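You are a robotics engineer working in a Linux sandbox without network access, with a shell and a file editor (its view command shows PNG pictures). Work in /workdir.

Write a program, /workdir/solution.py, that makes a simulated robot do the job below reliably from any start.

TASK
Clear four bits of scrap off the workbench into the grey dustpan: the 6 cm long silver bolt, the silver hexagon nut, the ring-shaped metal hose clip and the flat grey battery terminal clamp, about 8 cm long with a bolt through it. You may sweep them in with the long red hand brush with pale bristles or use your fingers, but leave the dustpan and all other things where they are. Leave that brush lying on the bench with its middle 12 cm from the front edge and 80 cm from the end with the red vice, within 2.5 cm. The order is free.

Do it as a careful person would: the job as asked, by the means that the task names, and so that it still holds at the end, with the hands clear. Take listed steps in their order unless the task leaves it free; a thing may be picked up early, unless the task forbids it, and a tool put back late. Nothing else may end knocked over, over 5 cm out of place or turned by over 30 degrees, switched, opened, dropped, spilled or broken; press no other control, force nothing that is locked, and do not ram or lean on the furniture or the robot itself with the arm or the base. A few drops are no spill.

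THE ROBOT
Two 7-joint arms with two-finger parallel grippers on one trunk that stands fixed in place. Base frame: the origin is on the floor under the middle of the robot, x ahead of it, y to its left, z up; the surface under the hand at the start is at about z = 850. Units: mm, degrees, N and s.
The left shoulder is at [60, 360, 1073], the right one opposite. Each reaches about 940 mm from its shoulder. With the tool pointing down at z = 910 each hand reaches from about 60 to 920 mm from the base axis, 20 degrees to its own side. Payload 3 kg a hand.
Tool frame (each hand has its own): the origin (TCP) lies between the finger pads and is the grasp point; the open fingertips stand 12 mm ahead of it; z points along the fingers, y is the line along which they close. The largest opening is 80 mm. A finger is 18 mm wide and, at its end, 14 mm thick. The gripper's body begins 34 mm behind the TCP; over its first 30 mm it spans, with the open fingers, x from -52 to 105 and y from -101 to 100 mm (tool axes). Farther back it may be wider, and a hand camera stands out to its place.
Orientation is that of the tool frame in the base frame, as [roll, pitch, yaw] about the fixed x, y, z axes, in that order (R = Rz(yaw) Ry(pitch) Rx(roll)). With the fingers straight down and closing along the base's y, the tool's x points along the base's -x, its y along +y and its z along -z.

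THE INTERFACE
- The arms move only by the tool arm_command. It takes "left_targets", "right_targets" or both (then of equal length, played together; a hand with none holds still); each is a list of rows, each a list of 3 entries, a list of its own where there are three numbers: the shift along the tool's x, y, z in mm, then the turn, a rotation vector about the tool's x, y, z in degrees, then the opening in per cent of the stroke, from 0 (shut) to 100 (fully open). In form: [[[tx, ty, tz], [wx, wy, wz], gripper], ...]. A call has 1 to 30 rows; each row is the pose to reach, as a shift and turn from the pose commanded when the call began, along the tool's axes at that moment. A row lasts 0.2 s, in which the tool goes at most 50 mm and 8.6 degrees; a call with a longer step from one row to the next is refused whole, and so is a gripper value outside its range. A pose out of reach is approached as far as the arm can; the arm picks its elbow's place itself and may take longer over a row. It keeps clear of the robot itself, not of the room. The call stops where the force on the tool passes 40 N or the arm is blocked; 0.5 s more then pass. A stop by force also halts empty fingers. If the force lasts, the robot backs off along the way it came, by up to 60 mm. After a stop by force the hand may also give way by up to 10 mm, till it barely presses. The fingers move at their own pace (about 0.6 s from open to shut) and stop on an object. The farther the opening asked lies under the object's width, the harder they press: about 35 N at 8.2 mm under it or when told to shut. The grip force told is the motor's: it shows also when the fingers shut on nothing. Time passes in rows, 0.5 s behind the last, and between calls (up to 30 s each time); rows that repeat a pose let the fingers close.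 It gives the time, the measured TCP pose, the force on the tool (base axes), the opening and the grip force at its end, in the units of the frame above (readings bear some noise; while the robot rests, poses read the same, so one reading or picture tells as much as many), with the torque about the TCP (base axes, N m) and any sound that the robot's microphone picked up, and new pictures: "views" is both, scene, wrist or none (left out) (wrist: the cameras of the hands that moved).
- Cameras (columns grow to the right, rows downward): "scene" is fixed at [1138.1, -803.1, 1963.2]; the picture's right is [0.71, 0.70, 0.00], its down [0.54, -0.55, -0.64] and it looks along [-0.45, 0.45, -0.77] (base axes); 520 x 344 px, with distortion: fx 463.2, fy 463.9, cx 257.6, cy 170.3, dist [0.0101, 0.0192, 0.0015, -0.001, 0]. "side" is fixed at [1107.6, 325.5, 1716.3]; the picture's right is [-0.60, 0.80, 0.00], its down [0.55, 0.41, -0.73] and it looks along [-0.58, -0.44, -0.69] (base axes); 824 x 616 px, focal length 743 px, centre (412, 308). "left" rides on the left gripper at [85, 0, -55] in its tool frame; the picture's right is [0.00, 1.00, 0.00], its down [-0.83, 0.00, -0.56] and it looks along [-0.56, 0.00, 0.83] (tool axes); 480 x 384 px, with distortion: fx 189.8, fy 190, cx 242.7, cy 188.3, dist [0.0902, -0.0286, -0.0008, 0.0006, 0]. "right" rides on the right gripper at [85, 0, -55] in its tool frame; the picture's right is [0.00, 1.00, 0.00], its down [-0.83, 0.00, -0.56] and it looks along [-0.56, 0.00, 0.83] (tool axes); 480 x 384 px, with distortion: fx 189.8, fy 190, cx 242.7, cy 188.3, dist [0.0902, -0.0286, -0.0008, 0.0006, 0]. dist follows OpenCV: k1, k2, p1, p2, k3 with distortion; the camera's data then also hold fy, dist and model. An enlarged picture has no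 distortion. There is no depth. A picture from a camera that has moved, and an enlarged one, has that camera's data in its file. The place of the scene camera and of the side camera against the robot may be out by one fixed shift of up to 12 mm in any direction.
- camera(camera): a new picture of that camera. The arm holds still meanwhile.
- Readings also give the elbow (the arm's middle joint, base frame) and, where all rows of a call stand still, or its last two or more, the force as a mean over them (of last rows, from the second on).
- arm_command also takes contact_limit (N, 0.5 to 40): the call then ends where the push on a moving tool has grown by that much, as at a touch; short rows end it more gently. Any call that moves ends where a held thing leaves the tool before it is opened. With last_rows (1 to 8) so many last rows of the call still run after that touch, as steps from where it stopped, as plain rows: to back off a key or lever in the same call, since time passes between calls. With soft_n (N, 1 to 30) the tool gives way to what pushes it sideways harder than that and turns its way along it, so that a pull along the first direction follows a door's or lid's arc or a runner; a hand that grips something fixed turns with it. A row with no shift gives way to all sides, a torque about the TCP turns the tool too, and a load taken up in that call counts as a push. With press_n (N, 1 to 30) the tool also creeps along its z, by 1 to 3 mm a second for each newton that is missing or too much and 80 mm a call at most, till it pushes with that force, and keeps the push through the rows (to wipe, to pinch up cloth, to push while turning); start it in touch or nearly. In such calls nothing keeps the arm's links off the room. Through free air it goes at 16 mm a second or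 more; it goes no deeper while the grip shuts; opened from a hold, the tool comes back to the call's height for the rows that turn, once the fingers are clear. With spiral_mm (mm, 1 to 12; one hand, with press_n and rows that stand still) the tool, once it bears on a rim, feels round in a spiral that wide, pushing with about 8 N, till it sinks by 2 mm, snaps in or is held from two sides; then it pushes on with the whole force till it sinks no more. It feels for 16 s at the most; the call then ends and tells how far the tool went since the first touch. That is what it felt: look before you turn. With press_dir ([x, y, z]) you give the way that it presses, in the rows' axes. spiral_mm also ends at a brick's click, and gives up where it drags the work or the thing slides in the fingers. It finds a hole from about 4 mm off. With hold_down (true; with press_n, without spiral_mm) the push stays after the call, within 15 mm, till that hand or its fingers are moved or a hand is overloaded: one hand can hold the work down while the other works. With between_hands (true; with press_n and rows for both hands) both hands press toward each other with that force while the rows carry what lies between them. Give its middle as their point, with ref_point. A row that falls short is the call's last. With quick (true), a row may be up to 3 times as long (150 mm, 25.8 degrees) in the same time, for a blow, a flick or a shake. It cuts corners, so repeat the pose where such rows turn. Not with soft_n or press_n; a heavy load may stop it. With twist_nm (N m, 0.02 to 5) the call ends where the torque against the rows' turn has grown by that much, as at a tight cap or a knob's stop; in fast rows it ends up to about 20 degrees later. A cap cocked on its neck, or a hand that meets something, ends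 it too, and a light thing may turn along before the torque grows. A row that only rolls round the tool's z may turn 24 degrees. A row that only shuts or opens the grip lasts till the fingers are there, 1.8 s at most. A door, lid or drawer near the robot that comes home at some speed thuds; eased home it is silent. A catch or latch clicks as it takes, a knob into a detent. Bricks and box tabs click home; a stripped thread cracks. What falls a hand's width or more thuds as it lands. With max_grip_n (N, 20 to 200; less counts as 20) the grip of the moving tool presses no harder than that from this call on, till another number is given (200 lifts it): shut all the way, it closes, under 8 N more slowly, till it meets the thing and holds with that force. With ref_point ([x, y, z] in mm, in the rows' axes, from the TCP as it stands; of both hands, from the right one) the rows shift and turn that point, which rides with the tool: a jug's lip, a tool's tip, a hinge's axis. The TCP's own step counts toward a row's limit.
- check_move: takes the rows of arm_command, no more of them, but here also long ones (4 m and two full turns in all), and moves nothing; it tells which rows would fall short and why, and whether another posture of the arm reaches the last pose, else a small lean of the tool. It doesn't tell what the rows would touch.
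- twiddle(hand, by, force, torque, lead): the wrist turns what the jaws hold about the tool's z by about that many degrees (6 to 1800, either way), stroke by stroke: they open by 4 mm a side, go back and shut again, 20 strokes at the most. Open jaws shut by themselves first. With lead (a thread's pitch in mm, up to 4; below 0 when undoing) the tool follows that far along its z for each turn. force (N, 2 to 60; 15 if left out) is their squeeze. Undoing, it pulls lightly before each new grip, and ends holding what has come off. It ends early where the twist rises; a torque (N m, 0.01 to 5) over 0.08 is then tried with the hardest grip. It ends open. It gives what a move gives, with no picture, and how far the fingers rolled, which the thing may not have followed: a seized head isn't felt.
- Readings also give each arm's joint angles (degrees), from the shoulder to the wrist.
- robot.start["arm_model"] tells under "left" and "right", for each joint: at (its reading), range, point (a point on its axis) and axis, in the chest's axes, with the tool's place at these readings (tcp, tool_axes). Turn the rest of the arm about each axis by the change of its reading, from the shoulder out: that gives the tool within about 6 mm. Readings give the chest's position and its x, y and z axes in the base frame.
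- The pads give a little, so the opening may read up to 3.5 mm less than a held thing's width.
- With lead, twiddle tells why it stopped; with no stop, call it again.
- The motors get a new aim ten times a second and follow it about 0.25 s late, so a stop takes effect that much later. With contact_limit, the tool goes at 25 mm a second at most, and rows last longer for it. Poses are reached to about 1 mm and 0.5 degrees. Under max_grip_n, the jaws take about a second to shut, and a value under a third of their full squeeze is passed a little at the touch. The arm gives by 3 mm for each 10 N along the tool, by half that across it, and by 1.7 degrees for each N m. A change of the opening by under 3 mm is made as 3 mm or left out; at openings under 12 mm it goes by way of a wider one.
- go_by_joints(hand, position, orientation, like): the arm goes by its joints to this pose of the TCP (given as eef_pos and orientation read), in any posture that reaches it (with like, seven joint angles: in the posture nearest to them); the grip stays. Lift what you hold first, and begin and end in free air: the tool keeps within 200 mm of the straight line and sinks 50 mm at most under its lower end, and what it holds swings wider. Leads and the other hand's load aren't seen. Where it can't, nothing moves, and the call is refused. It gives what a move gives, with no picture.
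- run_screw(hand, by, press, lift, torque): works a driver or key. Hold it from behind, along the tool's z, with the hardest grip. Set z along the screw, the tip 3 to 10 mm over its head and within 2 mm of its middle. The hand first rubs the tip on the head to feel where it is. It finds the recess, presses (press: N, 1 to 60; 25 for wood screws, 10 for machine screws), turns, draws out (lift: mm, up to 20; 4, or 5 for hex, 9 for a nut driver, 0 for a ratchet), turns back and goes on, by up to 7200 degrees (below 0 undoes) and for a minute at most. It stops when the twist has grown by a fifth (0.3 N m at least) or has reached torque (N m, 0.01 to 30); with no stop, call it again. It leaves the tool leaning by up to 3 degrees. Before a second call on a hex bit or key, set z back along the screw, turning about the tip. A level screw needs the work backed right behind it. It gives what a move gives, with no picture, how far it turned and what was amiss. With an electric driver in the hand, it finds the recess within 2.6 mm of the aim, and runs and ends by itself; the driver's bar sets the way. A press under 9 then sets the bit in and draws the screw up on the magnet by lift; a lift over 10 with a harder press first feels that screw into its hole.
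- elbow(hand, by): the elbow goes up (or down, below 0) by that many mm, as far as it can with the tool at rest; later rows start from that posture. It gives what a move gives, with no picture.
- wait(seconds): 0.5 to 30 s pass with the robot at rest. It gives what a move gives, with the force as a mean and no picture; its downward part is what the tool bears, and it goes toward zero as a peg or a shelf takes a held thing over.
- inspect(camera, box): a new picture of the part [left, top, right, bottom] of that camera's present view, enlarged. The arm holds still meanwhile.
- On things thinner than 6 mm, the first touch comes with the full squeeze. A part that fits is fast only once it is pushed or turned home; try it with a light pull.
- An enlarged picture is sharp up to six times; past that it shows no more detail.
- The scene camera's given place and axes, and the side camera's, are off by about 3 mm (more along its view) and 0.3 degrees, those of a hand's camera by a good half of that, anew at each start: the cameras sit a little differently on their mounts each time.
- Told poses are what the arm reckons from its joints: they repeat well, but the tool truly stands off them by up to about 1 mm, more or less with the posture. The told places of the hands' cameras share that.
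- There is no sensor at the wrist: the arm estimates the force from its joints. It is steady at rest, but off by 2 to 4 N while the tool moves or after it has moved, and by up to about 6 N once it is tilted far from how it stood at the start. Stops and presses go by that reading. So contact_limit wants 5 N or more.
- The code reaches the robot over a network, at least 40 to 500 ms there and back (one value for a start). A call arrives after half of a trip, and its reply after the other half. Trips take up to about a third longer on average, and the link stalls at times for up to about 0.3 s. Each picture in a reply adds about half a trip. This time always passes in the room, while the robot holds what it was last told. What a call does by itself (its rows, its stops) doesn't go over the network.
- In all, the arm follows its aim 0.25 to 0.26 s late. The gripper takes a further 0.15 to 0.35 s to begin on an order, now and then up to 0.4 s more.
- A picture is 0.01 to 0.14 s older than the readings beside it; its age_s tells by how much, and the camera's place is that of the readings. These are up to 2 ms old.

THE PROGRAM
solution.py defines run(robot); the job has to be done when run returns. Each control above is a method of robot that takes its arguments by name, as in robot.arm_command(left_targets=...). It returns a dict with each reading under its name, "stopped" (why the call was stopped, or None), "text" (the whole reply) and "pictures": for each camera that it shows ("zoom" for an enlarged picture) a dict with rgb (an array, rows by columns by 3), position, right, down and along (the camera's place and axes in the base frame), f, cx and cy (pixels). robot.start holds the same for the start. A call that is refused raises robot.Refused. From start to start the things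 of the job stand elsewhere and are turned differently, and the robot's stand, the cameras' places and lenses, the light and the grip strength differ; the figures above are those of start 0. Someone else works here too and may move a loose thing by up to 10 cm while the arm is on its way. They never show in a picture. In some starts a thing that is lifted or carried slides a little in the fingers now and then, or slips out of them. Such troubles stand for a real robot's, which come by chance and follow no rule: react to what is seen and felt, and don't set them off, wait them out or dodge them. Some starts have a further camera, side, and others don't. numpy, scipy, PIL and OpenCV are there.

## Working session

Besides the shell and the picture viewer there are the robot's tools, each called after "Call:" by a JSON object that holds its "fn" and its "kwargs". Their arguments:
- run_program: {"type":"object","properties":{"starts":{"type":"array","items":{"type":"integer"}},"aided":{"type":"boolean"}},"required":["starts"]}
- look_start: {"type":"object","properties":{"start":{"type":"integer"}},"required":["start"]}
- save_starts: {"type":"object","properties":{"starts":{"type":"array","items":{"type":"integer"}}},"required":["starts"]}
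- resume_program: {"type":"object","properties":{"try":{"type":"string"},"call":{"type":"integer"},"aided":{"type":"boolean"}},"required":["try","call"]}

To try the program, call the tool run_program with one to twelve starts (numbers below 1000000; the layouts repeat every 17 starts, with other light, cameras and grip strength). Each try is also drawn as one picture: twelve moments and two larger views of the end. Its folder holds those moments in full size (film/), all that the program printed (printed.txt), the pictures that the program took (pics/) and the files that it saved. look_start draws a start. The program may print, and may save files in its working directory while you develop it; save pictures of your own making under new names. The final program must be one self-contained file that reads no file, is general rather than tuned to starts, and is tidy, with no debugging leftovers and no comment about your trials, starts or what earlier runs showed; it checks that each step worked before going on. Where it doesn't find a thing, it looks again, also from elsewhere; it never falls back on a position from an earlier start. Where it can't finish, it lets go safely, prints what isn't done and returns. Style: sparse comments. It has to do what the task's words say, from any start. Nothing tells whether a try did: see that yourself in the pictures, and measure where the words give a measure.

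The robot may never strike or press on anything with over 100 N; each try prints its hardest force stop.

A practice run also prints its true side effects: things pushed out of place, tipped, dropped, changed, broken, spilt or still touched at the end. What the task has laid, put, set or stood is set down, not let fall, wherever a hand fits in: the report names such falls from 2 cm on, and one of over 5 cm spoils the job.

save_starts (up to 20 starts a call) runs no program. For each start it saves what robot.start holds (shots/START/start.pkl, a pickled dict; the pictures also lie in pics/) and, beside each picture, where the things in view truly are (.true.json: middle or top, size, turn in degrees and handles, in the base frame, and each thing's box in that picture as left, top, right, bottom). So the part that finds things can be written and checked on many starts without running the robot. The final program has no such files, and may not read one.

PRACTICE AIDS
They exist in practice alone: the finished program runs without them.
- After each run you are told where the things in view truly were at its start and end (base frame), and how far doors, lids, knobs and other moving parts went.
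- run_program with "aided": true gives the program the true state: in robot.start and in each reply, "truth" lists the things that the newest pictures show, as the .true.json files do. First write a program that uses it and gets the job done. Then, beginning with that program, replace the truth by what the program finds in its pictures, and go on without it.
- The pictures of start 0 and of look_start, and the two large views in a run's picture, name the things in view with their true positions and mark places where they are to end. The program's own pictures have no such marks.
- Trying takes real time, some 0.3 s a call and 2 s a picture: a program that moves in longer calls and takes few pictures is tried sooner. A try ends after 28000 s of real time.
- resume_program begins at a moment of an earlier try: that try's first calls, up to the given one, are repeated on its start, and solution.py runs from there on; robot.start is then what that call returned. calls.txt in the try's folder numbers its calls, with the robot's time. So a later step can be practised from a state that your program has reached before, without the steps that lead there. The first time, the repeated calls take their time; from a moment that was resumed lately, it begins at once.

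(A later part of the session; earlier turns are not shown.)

View /workdir/runs/009_start2/film.png

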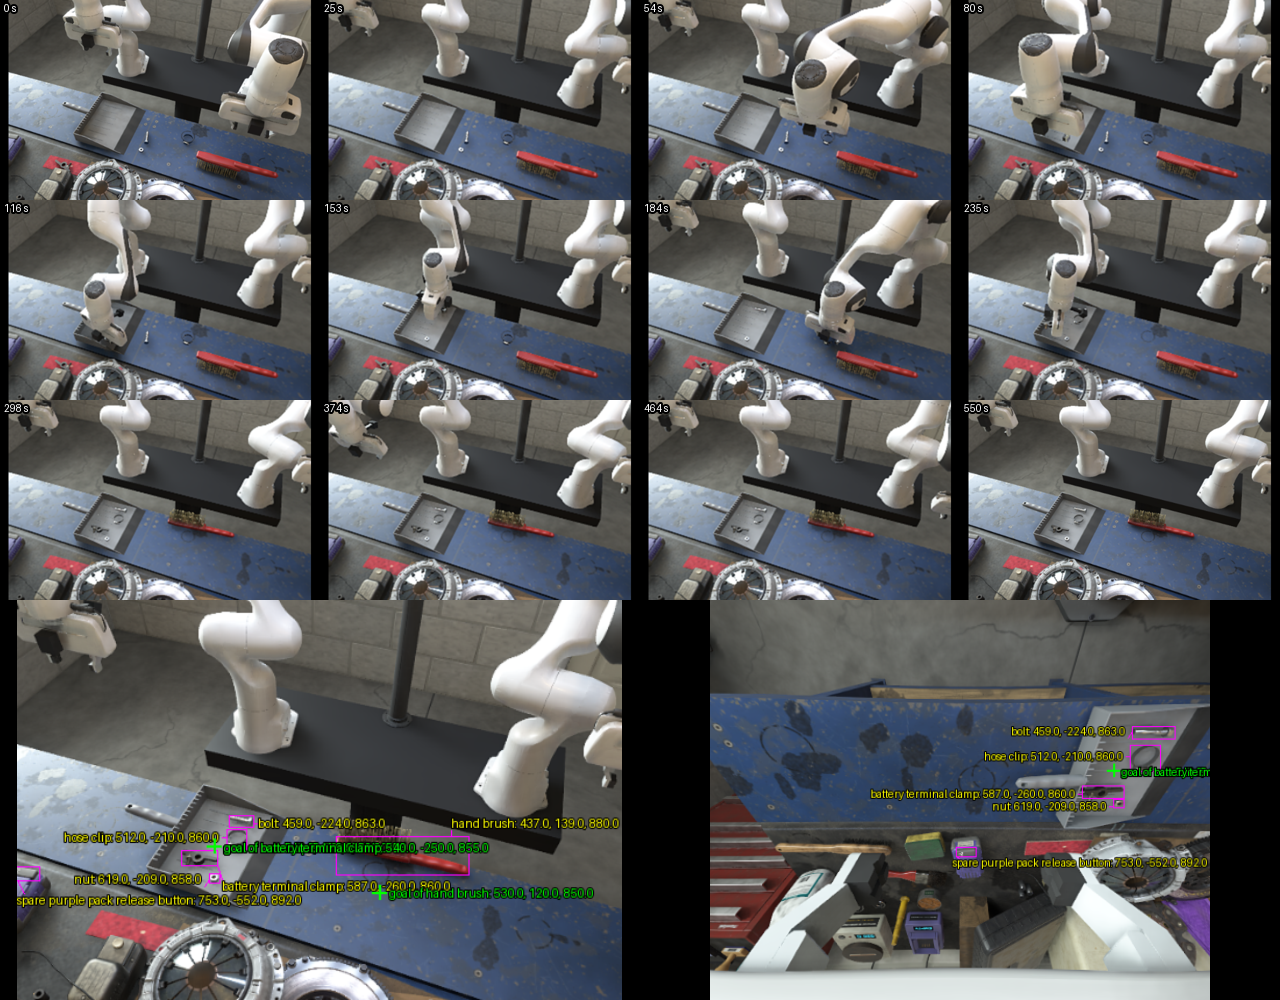

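```bash
cd /workdir && cat build.sh && cat p1.py
```

```text
#!/bin/bash
cd /workdir; cat p1.py p2.py p3.py > core.py; cp core.py solution.py
[ "$1" = dev ] && cat devtail.py >> solution.py
python -c "import solution"
"""Put four bits of scrap into the dustpan and lay the hand brush at its place.

Units are mm and degrees in the base frame. A pose is [x, y, z, yaw, pitch];
with yaw and pitch 0 the fingers point down and the hand camera is on the robot's side.
"""
from dataclasses import dataclass, replace
from functools import cache
from itertools import product

import cv2
import numpy as np
from scipy import fft, ndimage, optimize
from scipy.spatial.transform import Rotation

BENCH = 850.0
STRIP = 290  # depth of the clear blue strip along the bench's front
MATS = 3.0  # thickness of the mats and card behind the strip
PAN_FLOOR = 3.5
BRUSH_FROM_FRONT, BRUSH_FROM_END, BRUSH_TOLERANCE = 120, 800, 25


def wrap(angle):
    return (angle + 180) % 360 - 180


def turn(angle):
    c, s = np.cos(np.radians(angle)), np.sin(np.radians(angle))
    return np.array([[c, -s], [s, c]])


def distance(a, b):
    return np.hypot(a[0] - b[0], a[1] - b[1])


# Shapes

def line(*corners, z, step=1.0):
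    """Outline points [x, y, outward normal, foot, top] along a counter-clockwise chain of corners."""
    points = []
    for a, b in zip(np.array(corners[:-1], float), np.array(corners[1:], float)):
        count = max(1, round(distance(a, b) / step))
        normal = np.degrees(np.arctan2(*(b - a)[::-1])) - 90
        points += [[*(a + (b - a) * (k + 0.5) / count), normal, *np.broadcast_to(z, 2)] for k in range(count)]
    return points


def arc(x, y, radius, first=0, last=360, *, z, step=1.0):
    return [[*([x, y] + turn(a) @ [radius, 0]), a, *np.broadcast_to(z, 2)]
            for a in np.arange(first, last, np.degrees(step / radius))]


def both_sides(points):
    return points + [[x, -y, -normal, foot, top] for x, y, normal, foot, top in points]


@dataclass
class Hold:
    """A way to grip a thing, in its own frame."""
    point: tuple
    direction: float
    width: float
    cost: float = 0
    skews: tuple = (0,)  # the closing fingers turn the thing straight
    heights: tuple = (1.5,)  # of the fingertips over its foot
    lean: float = 0  # of the hand, toward the thing's +x


@dataclass(eq=False)
class Shape:
    name: str
    outline: list  # parts that must all show
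    blocks: list  # the room it takes: x from, x to, y from, y to, height
    holds: list
    sure: float  # the least score that counts as a sighting
    res: float
    yaws: range
    sides: tuple = (1,)
    thread: float = 0
    red: bool = False


NUT = Shape(
    'nut',
    [line(*[turn(a) @ [9.7, 0] for a in range(0, 361, 60)], z=8), arc(0, 0, 4.25, z=8, step=0.7)],
    [(-9, 9, -9, 9, 8)],
    [Hold((0, 0), a, 17, skews=(0, -20, 20)) for a in (30, 90, 150)],
    sure=0.74, res=0.5, yaws=range(0, 60, 10))
CLIP = Shape(
    'hose clip',
    [arc(0, 0, 20.5, z=10), line((-8, -21), (-8, -28), (8, -28), (8.5, -26.5), (14.5, -26.5), (14.5, -22), z=10)],
    [(-21, 21, -14, 14, 10), (-15, 15, -28, 21, 12)],
    [Hold((0, 0), a, 41, abs(a) / 30, heights=(1.5, 4)) for a in range(-30, 31, 15)] + [Hold((0, -4), 90, 49, 3)],
    sure=0.6, res=0.5, yaws=range(0, 360, 8), sides=(1, -1))
BOLT = Shape(
    'bolt',
    [line((-19, -4.4), (27, -4.4), z=7), line((27, 4.4), (-19, 4.4), z=7), line((28.5, -3), (28.5, 3), z=7),
     line((-29, 6), (-29, -6), z=13) + both_sides(line((-22.5, 5), (-22.5, 8), z=13))],
    [(-29, -22, -10, 10, 18), (-22, 29, -5, 5, 13)],
    [Hold((x, 0), 90, 9, cost, skews=(0, -20, 20, -35, 35)) for x, cost in ((-6, 0), (8, 2))] + [Hold((0, 0), 0, 57, 4)],
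    sure=0.4, res=1.0, yaws=range(0, 360, 5), thread=1.5)
RING, ARM = (0, 12.5), (7.5, 12.5)
CLAMP = Shape(
    'battery terminal clamp',
    [arc(-1.5, -1, 6.8, z=12.5),
     arc(-1.5, -1, 12.3, -140, -15, z=RING) + arc(-1.5, -1, 12.3, 45, 115, z=RING),
     line((12, -2.8), (35, -6.4), z=ARM) + arc(35.5, -2, 4.4, -98, 82, z=ARM) + line((36, 2.4), (10, 6.4), z=ARM),
     line((-8, 9.2), (-34, 13), z=ARM) + arc(-34.5, 8.6, 4.4, 82, 262, z=ARM)
     + line((-22.5, -8), (-22.5, -21), (-15, -21), (-15, -10), z=7.5)],
    [(-40, 12, -14, 14, 13), (12, 40, -8, 7, 13), (-24, -14, -22, -14, 13)],
    [Hold((24, -2), 82, 12, skews=(0, -25, 25), heights=(2.5, 6), lean=15), Hold((-1, -1), 82, 25, 2, heights=(2.5, 6))],
    sure=0.5, res=0.8, yaws=range(0, 360, 4), sides=(1, -1))
PAN = Shape(
    'dustpan',
    [line((171, -119), (171, 119), z=1, step=4), line((125, -112), (125, 112), z=1, step=4),
     both_sides(line((-42, 0), (-42, 120), (10, 121), z=48, step=4) + line((35, 121), (65, 121), z=36, step=4)
                + line((125, 121), (170, 121), z=1, step=4)),
     both_sides(line((-50, 12.5), (-160, 12.5), z=55, step=4) + arc(-159, 0, 12, 90, 180, z=55, step=4))],
    [(-44, -32, -124, 124, 50), (-172, -38, -14, 14, 64), (140, 172, -120, 120, 1)]
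    + [(x, end, y - 4, y + 4, min(50, 52 - x / 3))
       for x, end in zip((-40, 15, 25, 35, 50, 80, 120), (15, 25, 35, 50, 80, 120, 160)) for y in (-120, 120)],
    [], sure=0.53, res=2.0, yaws=range(0, 360, 3))
BRUSH = Shape(
    'brush',
    [both_sides(line((142, 0), (142, 12), (95, 17.5), (-18, 17.5), (-18, 11), z=58, step=3)),
     both_sides(line((-22, 10.5), (-134, 11.5), (-142, 4), (-142, 0), z=68, step=3))],
    [(-20, 142, -19, 19, 65), (-16, 142, -26, 26, 25), (-142, 8, -12, 12, 78)],
    [Hold((x, 0), 90, 36, abs(x - 40) / 20, heights=(45, 51)) for x in (20, 40, 60)],
    sure=0.58, res=2.0, yaws=range(0, 360, 2), red=True)
SCRAP = NUT, CLIP, BOLT, CLAMP


@dataclass
class Thing:
    shape: Shape
    xy: np.ndarray
    yaw: float
    base: float = BENCH
    side: int = 1  # -1 when it lies upside down
    score: float = 0

    def frame(self):
        return turn(self.yaw) * [1, self.side]

    def to_base(self, points):
        return np.asarray(points) @ self.frame().T + self.xy

    def to_own(self, points):
        return (points - self.xy) @ self.frame()


# Seeing

def project(pic, points):
    rays = points - pic['position']
    depth = np.maximum(rays @ pic['along'], 1)
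    x, y = (np.clip(rays @ pic[axis] / depth, -1.6, 1.6) for axis in ('right', 'down'))
    k1, k2, p1, p2, k3 = pic.get('dist', np.zeros(5))
    r2 = x * x + y * y
    k = 1 + r2 * (k1 + r2 * (k2 + r2 * k3))
    x, y = x * k + 2 * p1 * x * y + p2 * (r2 + 2 * x * x), y * k + p1 * (r2 + 2 * y * y) + 2 * p2 * x * y
    return pic['cx'] + pic['f'] * x, pic['cy'] + pic.get('fy', pic['f']) * y


def blur(image, sigma):
    if np.iscomplexobj(image):
        return blur(image.real, sigma) + 1j * blur(image.imag, sigma)
    return cv2.GaussianBlur(np.ascontiguousarray(image), (0, 0), sigma)


def grid(corner, size, res):
    return corner + res * np.moveaxis(np.indices(size), 0, -1)


def top_view(pic, points, z, res):
    """The picture's colours at a grid of points on the plane at z, and which of them it covers."""
    points = np.dstack([points, np.full(points.shape[:2], z)])
    u, v = project(pic, points)
    pixels = res * pic['f'] / np.linalg.norm(pic['position'] - points.mean((0, 1)))
    rgb = blur(pic['rgb'].astype('f4'), 0.45 * pixels)
    view = cv2.remap(rgb, u.astype('f4'), v.astype('f4'), cv2.INTER_CUBIC, borderMode=cv2.BORDER_REPLICATE)
    return view.clip(0, 255), (u > 2) & (v > 2) & (u < rgb.shape[1] - 3) & (v < rgb.shape[0] - 3)


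def paint_edge(pic, xs, ys, axis, sign):
    """Where the bench's blue paint begins (sign 1) or ends (sign -1) along an axis, or None."""
    corner = np.array([xs[0], ys[0]])
    view, seen = top_view(pic, grid(corner, (int(np.ptp(xs)), int(np.ptp(ys))), 1.0), BENCH, 1.0)
    blue = sign * np.median((view[..., 2] - view[..., 0]) / (view[..., 2] + view[..., 0] + 20), 1 - axis)
    covered = ndimage.minimum_filter1d(seen.mean(1 - axis), 25, mode='constant') > 0.8
    step = 30 * ndimage.gaussian_filter1d(blue, 12, order=1) * covered
    if step.max() < 0.08:
        return None
    near = np.abs(np.arange(len(step)) - step.argmax()) < 10
    return corner[axis] + np.where(near, ndimage.gaussian_filter1d(blue, 2, order=1), -1).argmax()


def edge_field(view, seen, red):
    """Crisp edges as complex numbers: twice the normal's angle, and a strength that levels off at 1."""
    if red:
        detail = 255 * np.clip((view[..., 0] - view[..., 1:].max(-1)) / (view[..., 0] + 20) - 0.15, 0, 0.3)
    else:
        light = 130 * np.log(view + 30)
        detail = blur(light, 0.6) - 0.7 * blur(light, 3.0)
    gx, gy = (np.atleast_3d(cv2.Sobel(detail, cv2.CV_32F, *order)) / 8 for order in ((0, 1), (1, 0)))
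    edges = blur(((gx + 1j * gy) ** 2).mean(-1), 0.7)
    noise = 30 if red else 8 * np.percentile(np.abs(edges[seen]), 25) + 5
    return blur(edges / (np.abs(edges) + noise) * seen, 1.0).astype('c8')


def thread_score(pic, thing):
    """How clearly the shank shows a thread of the shape's pitch, from 0 to 1."""
    view, _ = top_view(pic, thing.to_base(grid([-19, -3], (184, 25), 0.25)), thing.base + 8, 0.25)
    light = np.log(view[..., 0].T + 30)
    power = (np.abs(np.fft.rfft((light - light.mean(1, keepdims=True)) * np.hanning(184), 1024)) ** 2).mean(0)
    off = np.abs(np.fft.rfftfreq(1024, 0.25) * thing.shape.thread - 1)
    peak = power[off < 0.1].max()
    return peak / (peak + 5 * np.median(power[off < 0.45]) + 1e-6)


class Matcher:
    """Fits a shape's outline to the edges in a rectangle of the bench."""

    def __init__(self, pic, shape, centre, half, base):
        self.pic, self.shape, self.centre, self.base = pic, shape, np.array(centre, float), base
        self.edges = np.vstack(shape.outline)
        self.part = np.repeat(np.arange(len(shape.outline)), [len(part) for part in shape.outline])
        self.count = np.bincount(self.part)
        self.share = np.sqrt(self.count) / np.sqrt(self.count).sum()
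        self.rim = int(np.hypot(*self.edges[:, :2].T).max() / shape.res) + 4
        self.size = [fft.next_fast_len(2 * int(h / shape.res + self.rim)) for h in half]
        self.corner = self.centre - shape.res * np.array(self.size) / 2
        self.fields = {}
        for z in np.unique(self.edges[:, 3:]):
            view, seen = top_view(pic, grid(self.corner, self.size, shape.res), base + z, shape.res)
            self.fields[z] = edge_field(view, seen, shape.red) if seen.any() else np.zeros(self.size, 'c8')

    def placed(self, thing):
        """The outline's offsets in cells, its doubled normals and the heights at which the camera sees it."""
        normal = np.exp(1j * np.radians(thing.side * self.edges[:, 2] + thing.yaw))
        facing = (normal * complex(*(self.pic['position'][:2] - thing.xy)).conjugate()).real > 0
        return (self.edges[:, :2] @ thing.frame().T / self.shape.res, normal ** 2,
                np.where(facing, self.edges[:, 3], self.edges[:, 4]))

    def part_scores(self, thing):
        offsets, normals, level = self.placed(thing)
        cells = offsets + (thing.xy - self.corner) / self.shape.res
        found = np.zeros(len(cells), complex)
        for z, field in self.fields.items():
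            found[level == z] = ndimage.map_coordinates(field, cells[level == z].T, order=1)
        return np.bincount(self.part, (found * normals.conj()).real) / self.count

    def candidates(self, side):
        spectra = {z: fft.fft2(field) for z, field in self.fields.items()}
        weights = (self.share / self.count)[self.part]
        best, best_yaw = np.full(self.size, -1, 'f4'), np.zeros(self.size)
        for yaw in self.shape.yaws:
            offsets, normals, level = self.placed(Thing(self.shape, self.centre, yaw, side=side))
            total = 0
            for z, spectrum in spectra.items():
                template = np.zeros(self.size, 'c8')
                np.add.at(template, tuple(offsets[level == z].round().astype(int).T), (weights * normals)[level == z])
                total = total + spectrum * fft.fft2(template).conj()
            score = fft.ifft2(total).real
            best_yaw[score > best] = yaw
            best = np.maximum(best, score)
        inner = np.s_[self.rim:-self.rim, self.rim:-self.rim]
        peaks = np.argwhere((best == ndimage.maximum_filter(best, 15))[inner]) + self.rim
        return [Thing(self.shape, self.corner + self.shape.res * cell, best_yaw[tuple(cell)], self.base, side)
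                for cell in peaks[np.argsort(-best[tuple(peaks.T)])[:5]]]

    def refine(self, thing):
        def moved(by):
            return replace(thing, xy=thing.xy + by[:2], yaw=wrap(thing.yaw + by[2]))

        simplex = np.vstack([np.zeros(3), np.diag([self.shape.res, self.shape.res, self.shape.yaws.step / 2])])
        fit = moved(optimize.minimize(
            lambda by: -self.part_scores(moved(by)) @ self.share, simplex[0], method='Nelder-Mead',
            options=dict(initial_simplex=simplex, xatol=0.1, fatol=0.002)).x)
        fit.score = np.exp(np.log(np.maximum(self.part_scores(fit), 0.02)).mean())
        if self.shape.thread:
            fit.score *= thread_score(self.pic, fit)
        return fit

    def best(self):
        fits = [self.refine(thing) for side in self.shape.sides for thing in self.candidates(side)]
        return max(fits, key=lambda fit: fit.score, default=Thing(self.shape, self.centre, 0))
```

```bash
cd /workdir && cat p2.py
```

```text
# Planning

SHOULDER = {'left': np.array([60.0, 360, 1073]), 'right': np.array([60.0, -360, 1073])}
PARK = {'left': np.array([430.0, 480, 1180, 0, 0]), 'right': np.array([430.0, -560, 1180, 0, 0])}
CAMERA = np.array([85, 0, -55])
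CLUTTER = (STRIP + 8, 44), (STRIP + 65, 88)
HOVER = BENCH + 115  # the fingertips clear everything near the strip


def tool_axes(pose):
    (cy, cp), (sy, sp) = np.cos(np.radians(pose[3:])), np.sin(np.radians(pose[3:]))
    return np.array([[-cy * cp, -sy, -cy * sp], [-sy * cp, cy, -sy * sp], [sp, 0, -cp]])


def carried(points, pose):
    return points @ tool_axes(pose).T + pose[:3]


def raised(pose, z):
    return np.r_[pose[:2], max(pose[2], z), pose[3:]]


def hand_for(xy):
    return 'left' if xy[1] > 0 else 'right'


def reaches(hand, pose):
    along = tool_axes(pose)[:, 2]
    wrist = pose[:3] - 207 * along - SHOULDER[hand]
    depth = wrist @ along
    return abs(pose[3]) <= 110 and np.hypot(np.linalg.norm(wrist - depth * along) - 88, depth) < 700


def station(hand, spot, height):
    """A pose from which the hand's camera looks down on the spot, as steeply as the arm's reach allows."""
    back = (SHOULDER[hand][:2] - spot) / distance(SHOULDER[hand], spot)
    for away in range(0, 400, 25):
        x, y = spot + away * back
        pose = np.array([0, 0, 0, 0, max(15 - np.degrees(np.arctan2(spot[0] - x, height)), -15)])
        pose[:3] = [x, y, BENCH + height] - tool_axes(pose) @ CAMERA
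        if reaches(hand, pose):
            return pose
    return None


@cache
def lattice(xs, ys, z, step=8):
    return np.array([[x, y, z] for x, y in product(*[np.linspace(a, b, int((b - a) / step) + 2) for a, b in (xs, ys)])])


BODY = np.vstack([lattice((-20, 20), (-88, 88), -33), lattice((-24, 24), (-102, 102), -44), lattice((-52, -28), (-17, 17), -39),
                  lattice((72, 108), (-14, 14), -45), lattice((-45, 45), (-45, 45), -105, 15)])


def hand_points(opening):
    finger = np.vstack([lattice((-9, 9), (0, 14), 12, 5), lattice((-10, 10), (14, 18), -6), lattice((-11, 11), (18, 26), -24)])
    finger[:, 1] += opening / 2
    return np.vstack([BODY, finger, finger * [1, -1, 1]])


def footprint(thing):
    points = np.vstack([lattice(block[:2], block[2:4], thing.base) for block in thing.shape.blocks])
    points[:, :2] = thing.to_base(points[:, :2])
    return points


class Obstacles:
    """Things as upright blocks; the clutter behind the strip is taken as steps (distance, height)."""

    def __init__(self, things, front, clutter):
        blocks = [(thing.to_base([(x0 + x1) / 2, (y0 + y1) / 2]), thing.frame(), [(x1 - x0) / 2, (y1 - y0) / 2], thing.base + top)
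                  for thing in things for x0, x1, y0, y1, top in thing.shape.blocks]
        blocks += [([front + start + 500, 0], np.eye(2), [500, 2000], BENCH + height) for start, height in clutter]
        self.centres, self.frames, self.halves, self.tops = map(np.array, zip(*blocks))

    def gaps(self, points):
        """How far each point lies beside and above each block."""
        own = (points[:, :2] - self.centres[:, None]) @ self.frames
        beyond = np.abs(own) - self.halves[:, None]
        return np.maximum(beyond[..., 0], beyond[..., 1]), points[:, 2] - self.tops[:, None]

    def clearance(self, points):
        return np.maximum(*self.gaps(points)).min()

    def lift_needed(self, points, margin):
        beside, above = self.gaps(points)
        return np.max(margin - above[beside < 20], initial=0)


def crowding(clearance, wanted):
    return 0.2 * max(0, wanted - clearance) + 3 * np.clip(4 - clearance, 0, 10)


@dataclass
class Grasp:
    hand: str
    hold: Hold
    flip: float
    pitch: float
    height: float
    skew: float

    @property
    def opening(self):
        return min(80, self.hold.width * 1.15 + 19 + abs(self.skew) / 2)

    @property
    def release(self):
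        return self.hold.width + 14

    def pose(self, thing, skew=0):
        yaw = wrap(thing.yaw + thing.side * self.hold.direction - 90 + self.flip + skew)
        pose = np.array([0, 0, 0, yaw, self.pitch], float)
        axes = tool_axes(pose)
        # A leaning finger grips with its lower corner.
        pose[:2] = thing.to_base(self.hold.point) - (axes @ [-self.pitch / 6, 0, 9])[:2]
        pose[2] = thing.base + self.height + np.abs(axes[2]) @ [9, 0, 12]
        return pose


def grasps(hand, thing, obstacles, failed):
    """Every way for the hand to take the thing, with its cost."""
    for hold in thing.shape.holds:
        for way in product((0, 180), (0, -15, 15, 30), hold.heights, hold.skews):
            grasp = Grasp(hand, hold, *way)
            pose = grasp.pose(thing, grasp.skew)
            if not (reaches(hand, pose) and reaches(hand, raised(pose, HOVER))):
                continue
            lean = np.degrees(-tool_axes(pose)[:2, 2]) @ thing.frame() - [hold.lean, 0]
            cost = hold.cost + np.hypot(*lean) / 8 + abs(grasp.skew) / 8 + (grasp.height - hold.heights[0]) / 2
            cost += abs(pose[3]) / 100 + crowding(obstacles.clearance(carried(hand_points(grasp.opening), pose)), 14)
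            cost += sum(4 * max(0, 1 - np.linalg.norm(pose - other) / 40) for other in failed)
            yield cost, grasp


def places(grasp, thing, targets, obstacles):
    """Every target at which the grasp can set the thing down, with its cost."""
    hand = hand_points(grasp.release)
    start = grasp.pose(thing)
    for cost, target in targets:
        pose = grasp.pose(target)
        if reaches(grasp.hand, pose) and reaches(grasp.hand, raised(pose, HOVER)):
            cost += crowding(obstacles.clearance(carried(hand, pose)), 12) + abs(pose[3] - start[3]) / 120
            yield cost, target


def route(hand, start, goal, points, margin, obstacles, front):
    """Poses that carry the points low over the bench, away from its edge and over what is in the way."""
    def through(*vias):
        corners = np.array([start[:2], *vias, goal[:2]])
        reached = np.r_[0, np.cumsum(np.hypot(*np.diff(corners, axis=0).T) + 1e-6)]
        along = np.linspace(0, reached[-1], int(max(reached[-1] / 20, abs(goal[3] - start[3]) / 6)) + 2)
        poses = np.linspace(start, goal, len(along))
        poses[:, :2] = np.transpose([np.interp(along, reached, c) for c in corners.T])
        lift = np.array([max(margin, obstacles.lift_needed(carried(points, pose), margin)) for pose in poses])
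        lift = (lift - np.abs(along - along[:, None])).max(1)
        poses[:, 2] += lift
        if not all(reaches(hand, pose) for pose in poses):
            return np.inf, poses
        return reached[-1] * np.mean(1 + (lift - margin) / 12 + np.maximum(front + 90 - poses[:, 0], 0) / 12), poses

    ways = [through()] + [through((front + x, y)) for x in (80, 150, 220) for y in np.linspace(start[1], goal[1], 5)]
    return min(ways, key=lambda way: way[0])[1]
```

```bash
cd /workdir && cat p3.py
```

```text
# Moving

class Arms:
    def __init__(self, robot):
        self.robot, self.state = robot, robot.start
        self.opening = {'left': 80, 'right': 80}

    def pose(self, hand):
        axes = Rotation.from_euler('xyz', self.state[hand + '_orientation'], degrees=True).as_matrix()
        return np.r_[self.state[hand + '_eef_pos'], Rotation.from_matrix(axes * [-1, 1, -1]).as_euler('ZYX', degrees=True)[:2]]

    def width(self, hand):
        return self.state[hand + '_width']

    def holds(self, hand):
        return self.opening[hand] == 0 and self.width(hand) > 3

    def move(self, hand, *stops, step=40, **options):
        """Goes through the poses in straight lines and tells whether the hand arrived."""
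        path = [self.pose(hand)]
        for stop in stops:
            change = stop - path[-1]
            count = int(max(np.linalg.norm(change[:3]) / step, np.linalg.norm(change[3:]) / 7)) + 1
            path += list(np.linspace(path[-1], stop, count + 1)[1:])
        for first in range(1, len(path), 24):
            chunk = path[first:first + 24]
            here = self.state[hand + '_eef_pos']
            back = Rotation.from_euler('xyz', self.state[hand + '_orientation'], degrees=True).inv()
            rows = [[back.apply(pose[:3] - here).tolist(),
                     (back * Rotation.from_matrix(tool_axes(pose))).as_rotvec(degrees=True).tolist(),
                     self.opening[hand] / 0.8] for pose in chunk]
            self.state = self.robot.arm_command(**{hand + '_targets': rows}, **options)
            if self.state['stopped'] or np.linalg.norm(self.pose(hand) - chunk[-1]) > 6:
                return False
        return True

    def grip(self, hand, opening):
        self.opening[hand] = opening
        rows = [[[0, 0, 0], [0, 0, 0], opening / 0.8]] * 3
        self.state = self.robot.arm_command(**{hand + '_targets': rows}, max_grip_n=60)

    def lower(self, hand, pose):
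        """Goes down to the pose by feel and tells how far above it the hand stopped."""
        self.move(hand, pose, step=5, contact_limit=8)
        return self.pose(hand)[2] - pose[2]

    def rise(self, hand):
        return self.move(hand, raised(self.pose(hand), HOVER), step=25)

    def travel(self, hand, pose, opening=80):
        """Takes the empty hand to a pose over the bench, with the other hand out of its way."""
        other = 'left' if hand == 'right' else 'right'
        for side, goal, gap in (other, PARK[other], 80), (hand, pose, opening):
            if np.linalg.norm(self.pose(side) - goal) > 3 or self.opening[side] != gap:
                if self.pose(side)[2] < HOVER - 5 and not self.rise(side):
                    return False
                self.opening[side] = gap
                if not self.move(side, raised(self.pose(side), HOVER + 50), raised(goal, HOVER + 50), goal):
                    return False
        return True

    def picture(self, hand):
        return self.robot.camera(camera=hand)['pictures'][hand]

    def zoom(self, hand, centre, half):
        """An enlarged picture of a rectangle of the bench."""
        corners = np.array([[*(centre + np.multiply(half, signs)), BENCH + 8] for signs in product((-1, 1), repeat=2)])
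        pose = self.pose(hand)
        axes = tool_axes(pose)
        pic = dict(self.robot.start['pictures'][hand], position=carried(CAMERA, pose),
                   right=axes[:, 1], down=axes @ [-0.83, 0, -0.56], along=axes @ [-0.56, 0, 0.83])
        u, v = project(pic, corners)
        rows, columns = pic['rgb'].shape[:2]
        box = np.clip([u.min(), v.min(), u.max() + 1, v.max() + 1], [0, 0, 40, 40], [columns - 40, rows - 40, columns, rows])
        return self.robot.inspect(camera=hand, box=box.astype(int).tolist())['pictures']['zoom']


# The job

@dataclass
class Plan:
    cost: float
    thing: Thing
    grasp: Grasp
    target: Thing


class Job:
    def __init__(self, robot):
        self.arms = Arms(robot)
        self.front = self.brush_goal = None
        self.things = {}
        self.failed = []  # poses at which a grasp did not work

    def measure_bench(self):
        """Finds the front edge and the left end, where the vice stands."""
        for x, y in (490, 620), (420, 700), (560, 540):
            self.arms.travel('left', station('left', np.array([x, y]), 410))
            pic = self.arms.picture('left')
            front = paint_edge(pic, (x - 210, x + 130), (y - 170, y + 30), 0, 1)
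            end = front and paint_edge(pic, (front + STRIP - 90, front + STRIP - 10), (y, y + 530), 1, -1)
            if end:
                self.front = front
                self.brush_goal = np.array([front + BRUSH_FROM_FRONT, end - BRUSH_FROM_END])
                return True
        return False

    def over_pan(self, points, xs, half_width):
        if PAN not in self.things:
            return False
        x, y = self.things[PAN].to_own(points).T
        return bool(np.all((xs[0] < x) & (x < xs[1]) & (np.abs(y) < half_width)))

    def surface(self, xy):
        if self.over_pan(xy, (-40, 150), 120):
            return BENCH + PAN_FLOOR
        return BENCH + MATS * (xy[0] > self.front + STRIP + 20)

    def in_place(self, shape, tolerance=10):
        thing = self.things.get(shape)
        if thing is None:
            return False
        if shape is BRUSH:
            return distance(thing.xy, self.brush_goal) < tolerance
        return self.over_pan(thing.xy, (-30, 102), 98)

    def look(self, spot, half, shapes, height):
        """Looks down on a rectangle of the bench, notes the shapes seen there and gives their best fits."""
        hand = hand_for(spot)
        pose = station(hand, spot, height)
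        if pose is None:
            return []
        self.arms.travel(hand, pose)
        if shapes[0] in SCRAP:
            pic, base = self.arms.zoom(hand, spot, np.add(half, 35)), self.surface(spot)
        else:
            pic, base = self.arms.picture(hand), BENCH
        fits = [Matcher(pic, shape, spot, half, base).best() for shape in shapes]
        for fit in fits:
            fit.base = self.surface(fit.xy) if fit.shape in SCRAP else BENCH
            if fit.score >= fit.shape.sure:
                self.things[fit.shape] = fit
        return fits

    def spots(self, near, half, shifted):
        """The middles of rectangles that cover the bench within reach, the nearest first."""
        xs = np.arange(self.front + half[0] * (not shifted), self.front + 440, 2 * half[0])
        ys = [y for y in half[1] * np.arange(shifted - 11, 11, 2) if abs(y) < 760]
        return sorted(map(np.array, product(xs, ys)),
                      key=lambda xy: (distance(xy, near) // 220, hand_for(xy) != hand_for(near), distance(xy, near)))

    def find(self, *wanted):
        """Looks where the things were last, then ever farther off, and all over again from other places."""
        last = {shape: self.things.pop(shape).xy for shape in wanted if shape in self.things}
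        near = next(iter(last.values()), (self.front + STRIP / 2, 0))
        small = wanted[0] in SCRAP
        half, height = ((60, 80), 340) if small else ((150, 250), 390)
        views = [(shape, xy, height) for shape, xy in last.items()]
        views += [(None, xy, height - 50 * again) for again in (0, 1) for xy in self.spots(near, half, again)]
        for expected, spot, height in views:
            missing = [shape for shape in wanted if shape not in self.things]
            if missing and expected not in self.things:
                neighbours = [shape for shape in SCRAP if small and shape in self.things
                              and (np.abs(self.things[shape].xy - spot) < half).all()]
                for fit in self.look(spot, half, missing + neighbours, height):
                    if small and fit.shape not in self.things and fit.score > 0.82 * fit.shape.sure:
                        self.look(fit.xy, (25, 25), [fit.shape], 250)
        return all(shape in self.things for shape in wanted)

    def obstacles(self, thing, clutter):
        return Obstacles([other for other in self.things.values() if other.shape is not thing.shape], self.front, clutter)

    def laid(self, thing, xy, yaw):
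        return replace(thing, xy=xy, yaw=yaw, base=self.surface(xy) if thing.shape in SCRAP else BENCH)

    def brush_targets(self, brush, obstacles):
        for yaw, off in product((-90, 90), (0, -15, 15, -30, 30)):
            target = self.laid(brush, self.brush_goal, yaw + off)
            room = obstacles.clearance(footprint(target))
            yield abs(off) / 10 + abs(wrap(target.yaw - brush.yaw)) / 30 + crowding(room, 20), target

    def pan_targets(self, thing, obstacles):
        pan = self.things[PAN]
        for x, y, yaw in product((10, 30, 48, 64, 80), range(-80, 81, 16), range(0, 360, 15)):
            target = self.laid(thing, pan.to_base([x, y]), pan.yaw + yaw)
            points = footprint(target)
            if self.over_pan(points[:, :2], (-25, 104), 97):
                # Filling the pan from its sides leaves room for the rest.
                aside = np.abs(pan.to_own(points[:, :2])[:, 1]).min()
                yield 4 - aside / 15 + crowding(obstacles.clearance(points) - 4, 12), target

    def handover_targets(self, thing, obstacles):
        """Free spots nearer to the pan, from which the other hand can go on."""
        pan = self.things[PAN]
        for x, y in product((100, 180), range(-500, 501, 50)):
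            target = self.laid(thing, np.array([self.front + x, y]), thing.yaw)
            left = distance(target.xy, pan.xy)
            if 220 < left < distance(thing.xy, pan.xy) - 60:
                yield 12 + left / 60 + crowding(obstacles.clearance(footprint(target)) - 40, 30), target

    def plan(self, shape):
        thing = self.things.get(shape)
        if thing is None or PAN not in self.things or self.in_place(shape):
            return None
        there = self.obstacles(thing, CLUTTER)
        around = there if thing.xy[0] < self.front + STRIP + 20 else self.obstacles(thing, ())
        targets = list((self.brush_targets if shape is BRUSH else self.pan_targets)(thing, there))
        plans = []
        for hand in SHOULDER:
            spare = list(self.handover_targets(thing, there)) if shape in SCRAP and hand != hand_for(self.things[PAN].xy) else []
            for cost, grasp in sorted(grasps(hand, thing, around, self.failed), key=lambda way: way[0])[:3]:
                cost += distance(SHOULDER[hand], thing.xy) / 200
                plans += [Plan(cost + more, thing, grasp, target) for more, target in places(grasp, thing, targets + spare, there)]
        return min(plans, key=lambda plan: plan.cost, default=None)

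    def pick(self, thing, grasp):
        arms, hand = self.arms, grasp.hand
        pose = grasp.pose(thing, grasp.skew)
        if arms.travel(hand, raised(pose, HOVER), grasp.opening) and arms.lower(hand, pose) < 4:
            arms.grip(hand, 0)
            if abs(arms.width(hand) - grasp.hold.width) < 5:
                return True
            arms.grip(hand, grasp.opening)
        self.failed.append(pose)
        return False

    def carry(self, thing, grasp, target):
        """Takes the held thing to a point over the target."""
        start, goal = grasp.pose(thing), grasp.pose(target)
        load = (footprint(thing) - start[:3]) @ tool_axes(start)
        margin = 9 if thing.shape is BRUSH else 10 + np.hypot(*load[:, :2].T).max() / 5
        now = self.arms.pose(grasp.hand)
        poses = route(grasp.hand, np.r_[now[:2], start[2], now[3:]], goal, np.vstack([load, hand_points(grasp.hold.width)]),
                      margin, self.obstacles(thing, CLUTTER[:1]), self.front)
        return self.arms.move(grasp.hand, raised(poses[0], now[2]), step=10) and self.arms.move(grasp.hand, *poses[1:], step=35)

    def shift(self, plan):
        """One try at taking a thing to its target; afterwards it is expected where the fingers last had it."""
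        arms, thing, grasp = self.arms, plan.thing, plan.grasp
        hand = grasp.hand
        if self.pick(thing, grasp):
            for target in plan.target, thing:
                if self.carry(thing, grasp, target) and arms.lower(hand, grasp.pose(target)) < 15 or not arms.holds(hand):
                    break
            self.things[thing.shape] = replace(target, xy=target.xy + (arms.pose(hand) - grasp.pose(target))[:2])
            self.let_go(hand, grasp.pose(target)[2], grasp.release)
        arms.rise(hand)

    def let_go(self, hand, z, opening):
        arms = self.arms
        if arms.holds(hand):
            if arms.pose(hand)[2] > z + 15:
                arms.lower(hand, np.r_[arms.pose(hand)[:2], z, arms.pose(hand)[3:]])
            arms.grip(hand, opening)

    def survey(self):
        self.find(PAN, BRUSH)
        self.find(*SCRAP)

    def work(self):
        if not self.measure_bench():
            return
        self.survey()
        for _ in range(3):
            for _ in range(14):
                plans = [plan for plan in map(self.plan, (*SCRAP, BRUSH)) if plan]
                if not plans:
                    break
                # The brush comes last unless it is in the way.
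                shape = min(plans, key=lambda plan: plan.cost + 20 * (plan.thing.shape is BRUSH)).thing.shape
                plan = self.find(shape) and self.plan(shape)
                if plan:
                    self.shift(plan)
                    if shape is not BRUSH:
                        self.find(PAN)
                    self.find(shape)
            self.survey()
            if all(map(self.in_place, (*SCRAP, BRUSH))):
                return

    def finish(self):
        for hand in PARK:
            self.let_go(hand, BENCH + 13, 80)
        self.arms.travel('left', PARK['left'])

    def undone(self):
        if self.front is None:
            return ["the bench's edges were not found, so nothing was moved"]
        notes = [f'the {shape.name} was not found' for shape in (PAN, BRUSH, *SCRAP) if shape not in self.things]
        return notes + [f'the {shape.name} is not ' + ('at its place' if shape is BRUSH else 'in the dustpan')
                        for shape in (*SCRAP, BRUSH) if shape in self.things and not self.in_place(shape, BRUSH_TOLERANCE)]


def run(robot):
    job = Job(robot)
    try:
        job.work()
    except robot.Refused as refusal:
        print('A move was refused:', refusal)
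    job.finish()
    undone = job.undone()
    print('Not done: ' + '; '.join(undone) if undone else 'Done: the scrap is in the dustpan and the brush is at its place.')
```

```bash
cd /workdir && cat devtail.py rep.py show.py; ls runs; ls
```

```text
# ---- development logger (not part of the final program)
import pickle as _pk, time as _time
def _log(*a):
    with open('log.txt', 'a') as f: print(*a, file=f)
_T = {}; _PICS = []
_NAMES = {'hand brush': 'brush'}
def _truth(r):
    for t in r.get('truth', []):
        n = _NAMES.get(t['name'], t['name'])
        if n in ('bolt', 'nut', 'hose clip', 'battery terminal clamp', 'brush', 'dustpan') and 'centre' in t:
            new = np.array([*t['centre'][:2], t['foot_top_z'][0], t['yaw'], t['foot_top_z'][1]])
            if n == 'hose clip': new[:2] += turn(new[3]) @ [0, 4]
            if n in _T and np.abs(new - _T[n]).max() > 2.5: _log('      TRUTH', n, _T[n].round().tolist(), '->', new.round().tolist(), 'tilt', t['tilt'])
            _T[n] = new
class _Proxy:
    def __init__(s, r): s.r = r; s.start = r.start; s.Refused = r.Refused; _truth(r.start)
    def __getattr__(s, n):
        def f(**k):
            r = getattr(s.r, n)(**k); _truth(r)
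            if n == 'arm_command':
                h = 'left' if 'left_targets' in k else 'right'
                extra = [l for l in r['text'].split('\n') if not l.startswith(('t:', 'left', 'right', 'chest'))]
                _log('   ', r['t'], h[0], len(k[h + '_targets']), 'g' if 'contact_limit' in k else '', np.round(r[h + '_eef_pos']).astype(int).tolist(), np.round(r[h + '_orientation']).astype(int).tolist(), 'w', r[h + '_width'], r[h + '_grip_force'], 'F', r[h + '_force'], ('STOP ' + r['stopped']) if r['stopped'] else '', ('X ' + str(extra)) if extra and not r['stopped'] else '')
            else:
                for p in r['pictures'].values(): _PICS.append(dict(p, truth={k: v.copy() for k, v in _T.items()}))
            return r
        return f
def _wrap(cls, name, before=None, after=None):
    orig = getattr(cls, name)
    def f(s, *a, **k):
        if before: before(s, *a, **k)
        r = orig(s, *a, **k)
        if after: after(s, r, *a, **k)
        return r
    setattr(cls, name, f)
def _looked(s, fits, spot, half, shapes, height):
    if fits: _PICS[-1].update(spot=spot, half=half, base=s.surface(spot), shapes=[x.name for x in shapes], front=s.front, fits=[(f.shape.name, f.score, f.xy, f.yaw, f.side) for f in fits])
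    def one(f):
        t = _T.get(f.shape.name); hit = f.score >= f.shape.sure
        there = t is not None and (np.abs(t[:2] - spot) < half).all()
        if not hit and not there: return f'{f.shape.name.split()[-1]} {f.score:.2f}'
        e = f' e{distance(t, f.xy):.1f}' if t is not None else ''
        tag = ' FALSE' if hit and t is not None and distance(t, f.xy) > 12 else ' MISS' if not hit else ''
        return f'[{f.shape.name.split()[-1]} {f.score:.2f} {f.xy.round().astype(int).tolist()} {f.yaw:.0f}{"F" if f.side < 0 else ""}{e}{tag}]'
    _log('  look', len(_PICS) - 1, np.round(spot).astype(int).tolist(), height, *map(one, fits))
_wrap(Job, 'look', after=_looked)
_wrap(Job, 'find', before=lambda s, *w: _log(' find', [x.name for x in w]), after=lambda s, r, *w: r or _log(' NOTFOUND', [x.name for x in w if x not in s.things]))
_wrap(Job, 'measure_bench', after=lambda s, r: _log('bench', s.front, s.brush_goal))
_wrap(Job, 'shift', before=lambda s, p: _log('SHIFT', p.thing.shape.name, 'cost %.1f' % p.cost, p.grasp.hand, p.grasp.hold.point, p.grasp.hold.direction, 'pitch', p.grasp.pitch, 'h', p.grasp.height, 'skew', p.grasp.skew, p.grasp.pose(p.thing, p.grasp.skew).round().tolist(), '-> pan', s.things[PAN].to_own(p.target.xy).round().tolist(), p.grasp.pose(p.target).round().tolist()))
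_wrap(Job, 'pick', after=lambda s, r, *a: r or _log('PICKFAIL'))
_run = run
def run(robot):
    try: _run(_Proxy(robot))
    finally:
        _log('cpu', _time.process_time())
        _pk.dump(dict(pics=_PICS, truth=_T), open('data.pkl', 'wb'))
import sys,glob,re,pickle,numpy as np
from core import turn
for d in sorted(glob.glob(f'runs/{sys.argv[1]}_start*'),key=lambda d:int(d.split('start')[-1])):
    try: L=open(d+'/log.txt').read().split('\n')
    except FileNotFoundError: print(d,'no log'); continue
    ev=[]
    for l in L:
        if l.startswith('SHIFT'):
            m=re.match(r'SHIFT .*?(\w+) cost (\S+) (\w).* pitch (\S+)',l); ev.append(f'{m[1]}/{m[3]}:{float(m[2]):.0f}'+(f'p{m[4]}' if m[4]!='0' else ''))
        elif 'PICKFAIL' in l: ev.append('FAIL')
        elif 'NOTFOUND' in l: ev.append(l.strip())
        elif 'STOP' in l: ev.append('slip' if 'left the tool' in l else 'touch' if 'as much as was asked' in l else 'STOP!')
        elif 'FALSE' in l or 'MISS' in l:
            ev+= [f"<{l.split()[1]} {m[0]} {m[1]} {m[2]}>" for m in re.findall(r'\[(\w+) (\S+) \[[^\]]*\][^\]]*? (FALSE|MISS)\]',l)]
    D=pickle.load(open(d+'/data.pkl','rb')); T=D['truth']
    print(d.split('start')[-1],'looks',len(D['pics']),' '.join(ev),L[-2][:7])
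import sys,pickle,glob,cv2,numpy as np; from mont import mont
import p1
def show(run,idx,out='pics/show.png',cols=3,scale=1.0):
    D=pickle.load(open(glob.glob(f'runs/{run}*')[0]+'/data.pkl','rb'))['pics']; ims=[]
    for i in idx:
        p=D[i]; im=np.ascontiguousarray(p['rgb'][:,:,::-1])
        ims.append(im)
    mont(ims,out,cols,scale,[f'{run} {i}' for i in idx])
if __name__=='__main__': show(sys.argv[1],[int(a) for a in sys.argv[2:]])
002_start9
003_start0
004_start0
005_start0
006_start1
006_start2
006_start3
006_start4
006_start5
006_start6
007_start17
007_start18
007_start19
007_start20
007_start21
007_start22
007_start23
007_start24
007_start25
007_start26
007_start27
007_start28
008_start0
009_start0
009_start1
009_start2
009_start3
009_start8
009_start9
aided1.py
avg.py
boltc.pkl
build.sh
collect.py
core.py
devtail.py
ds.py
ev.py
ev2.py
ev3.py
ev4.py
ev5.py
explore_head.py
geo.py
layouts.py
mont.py
p1.py
p2.py
p3.py
pics
plantest.py
rep.py
runs
shots
show.py
solution.py
start0
truth.py
v1.py
v2.py
v3.py
v4.py
v5.py
vision.py
```

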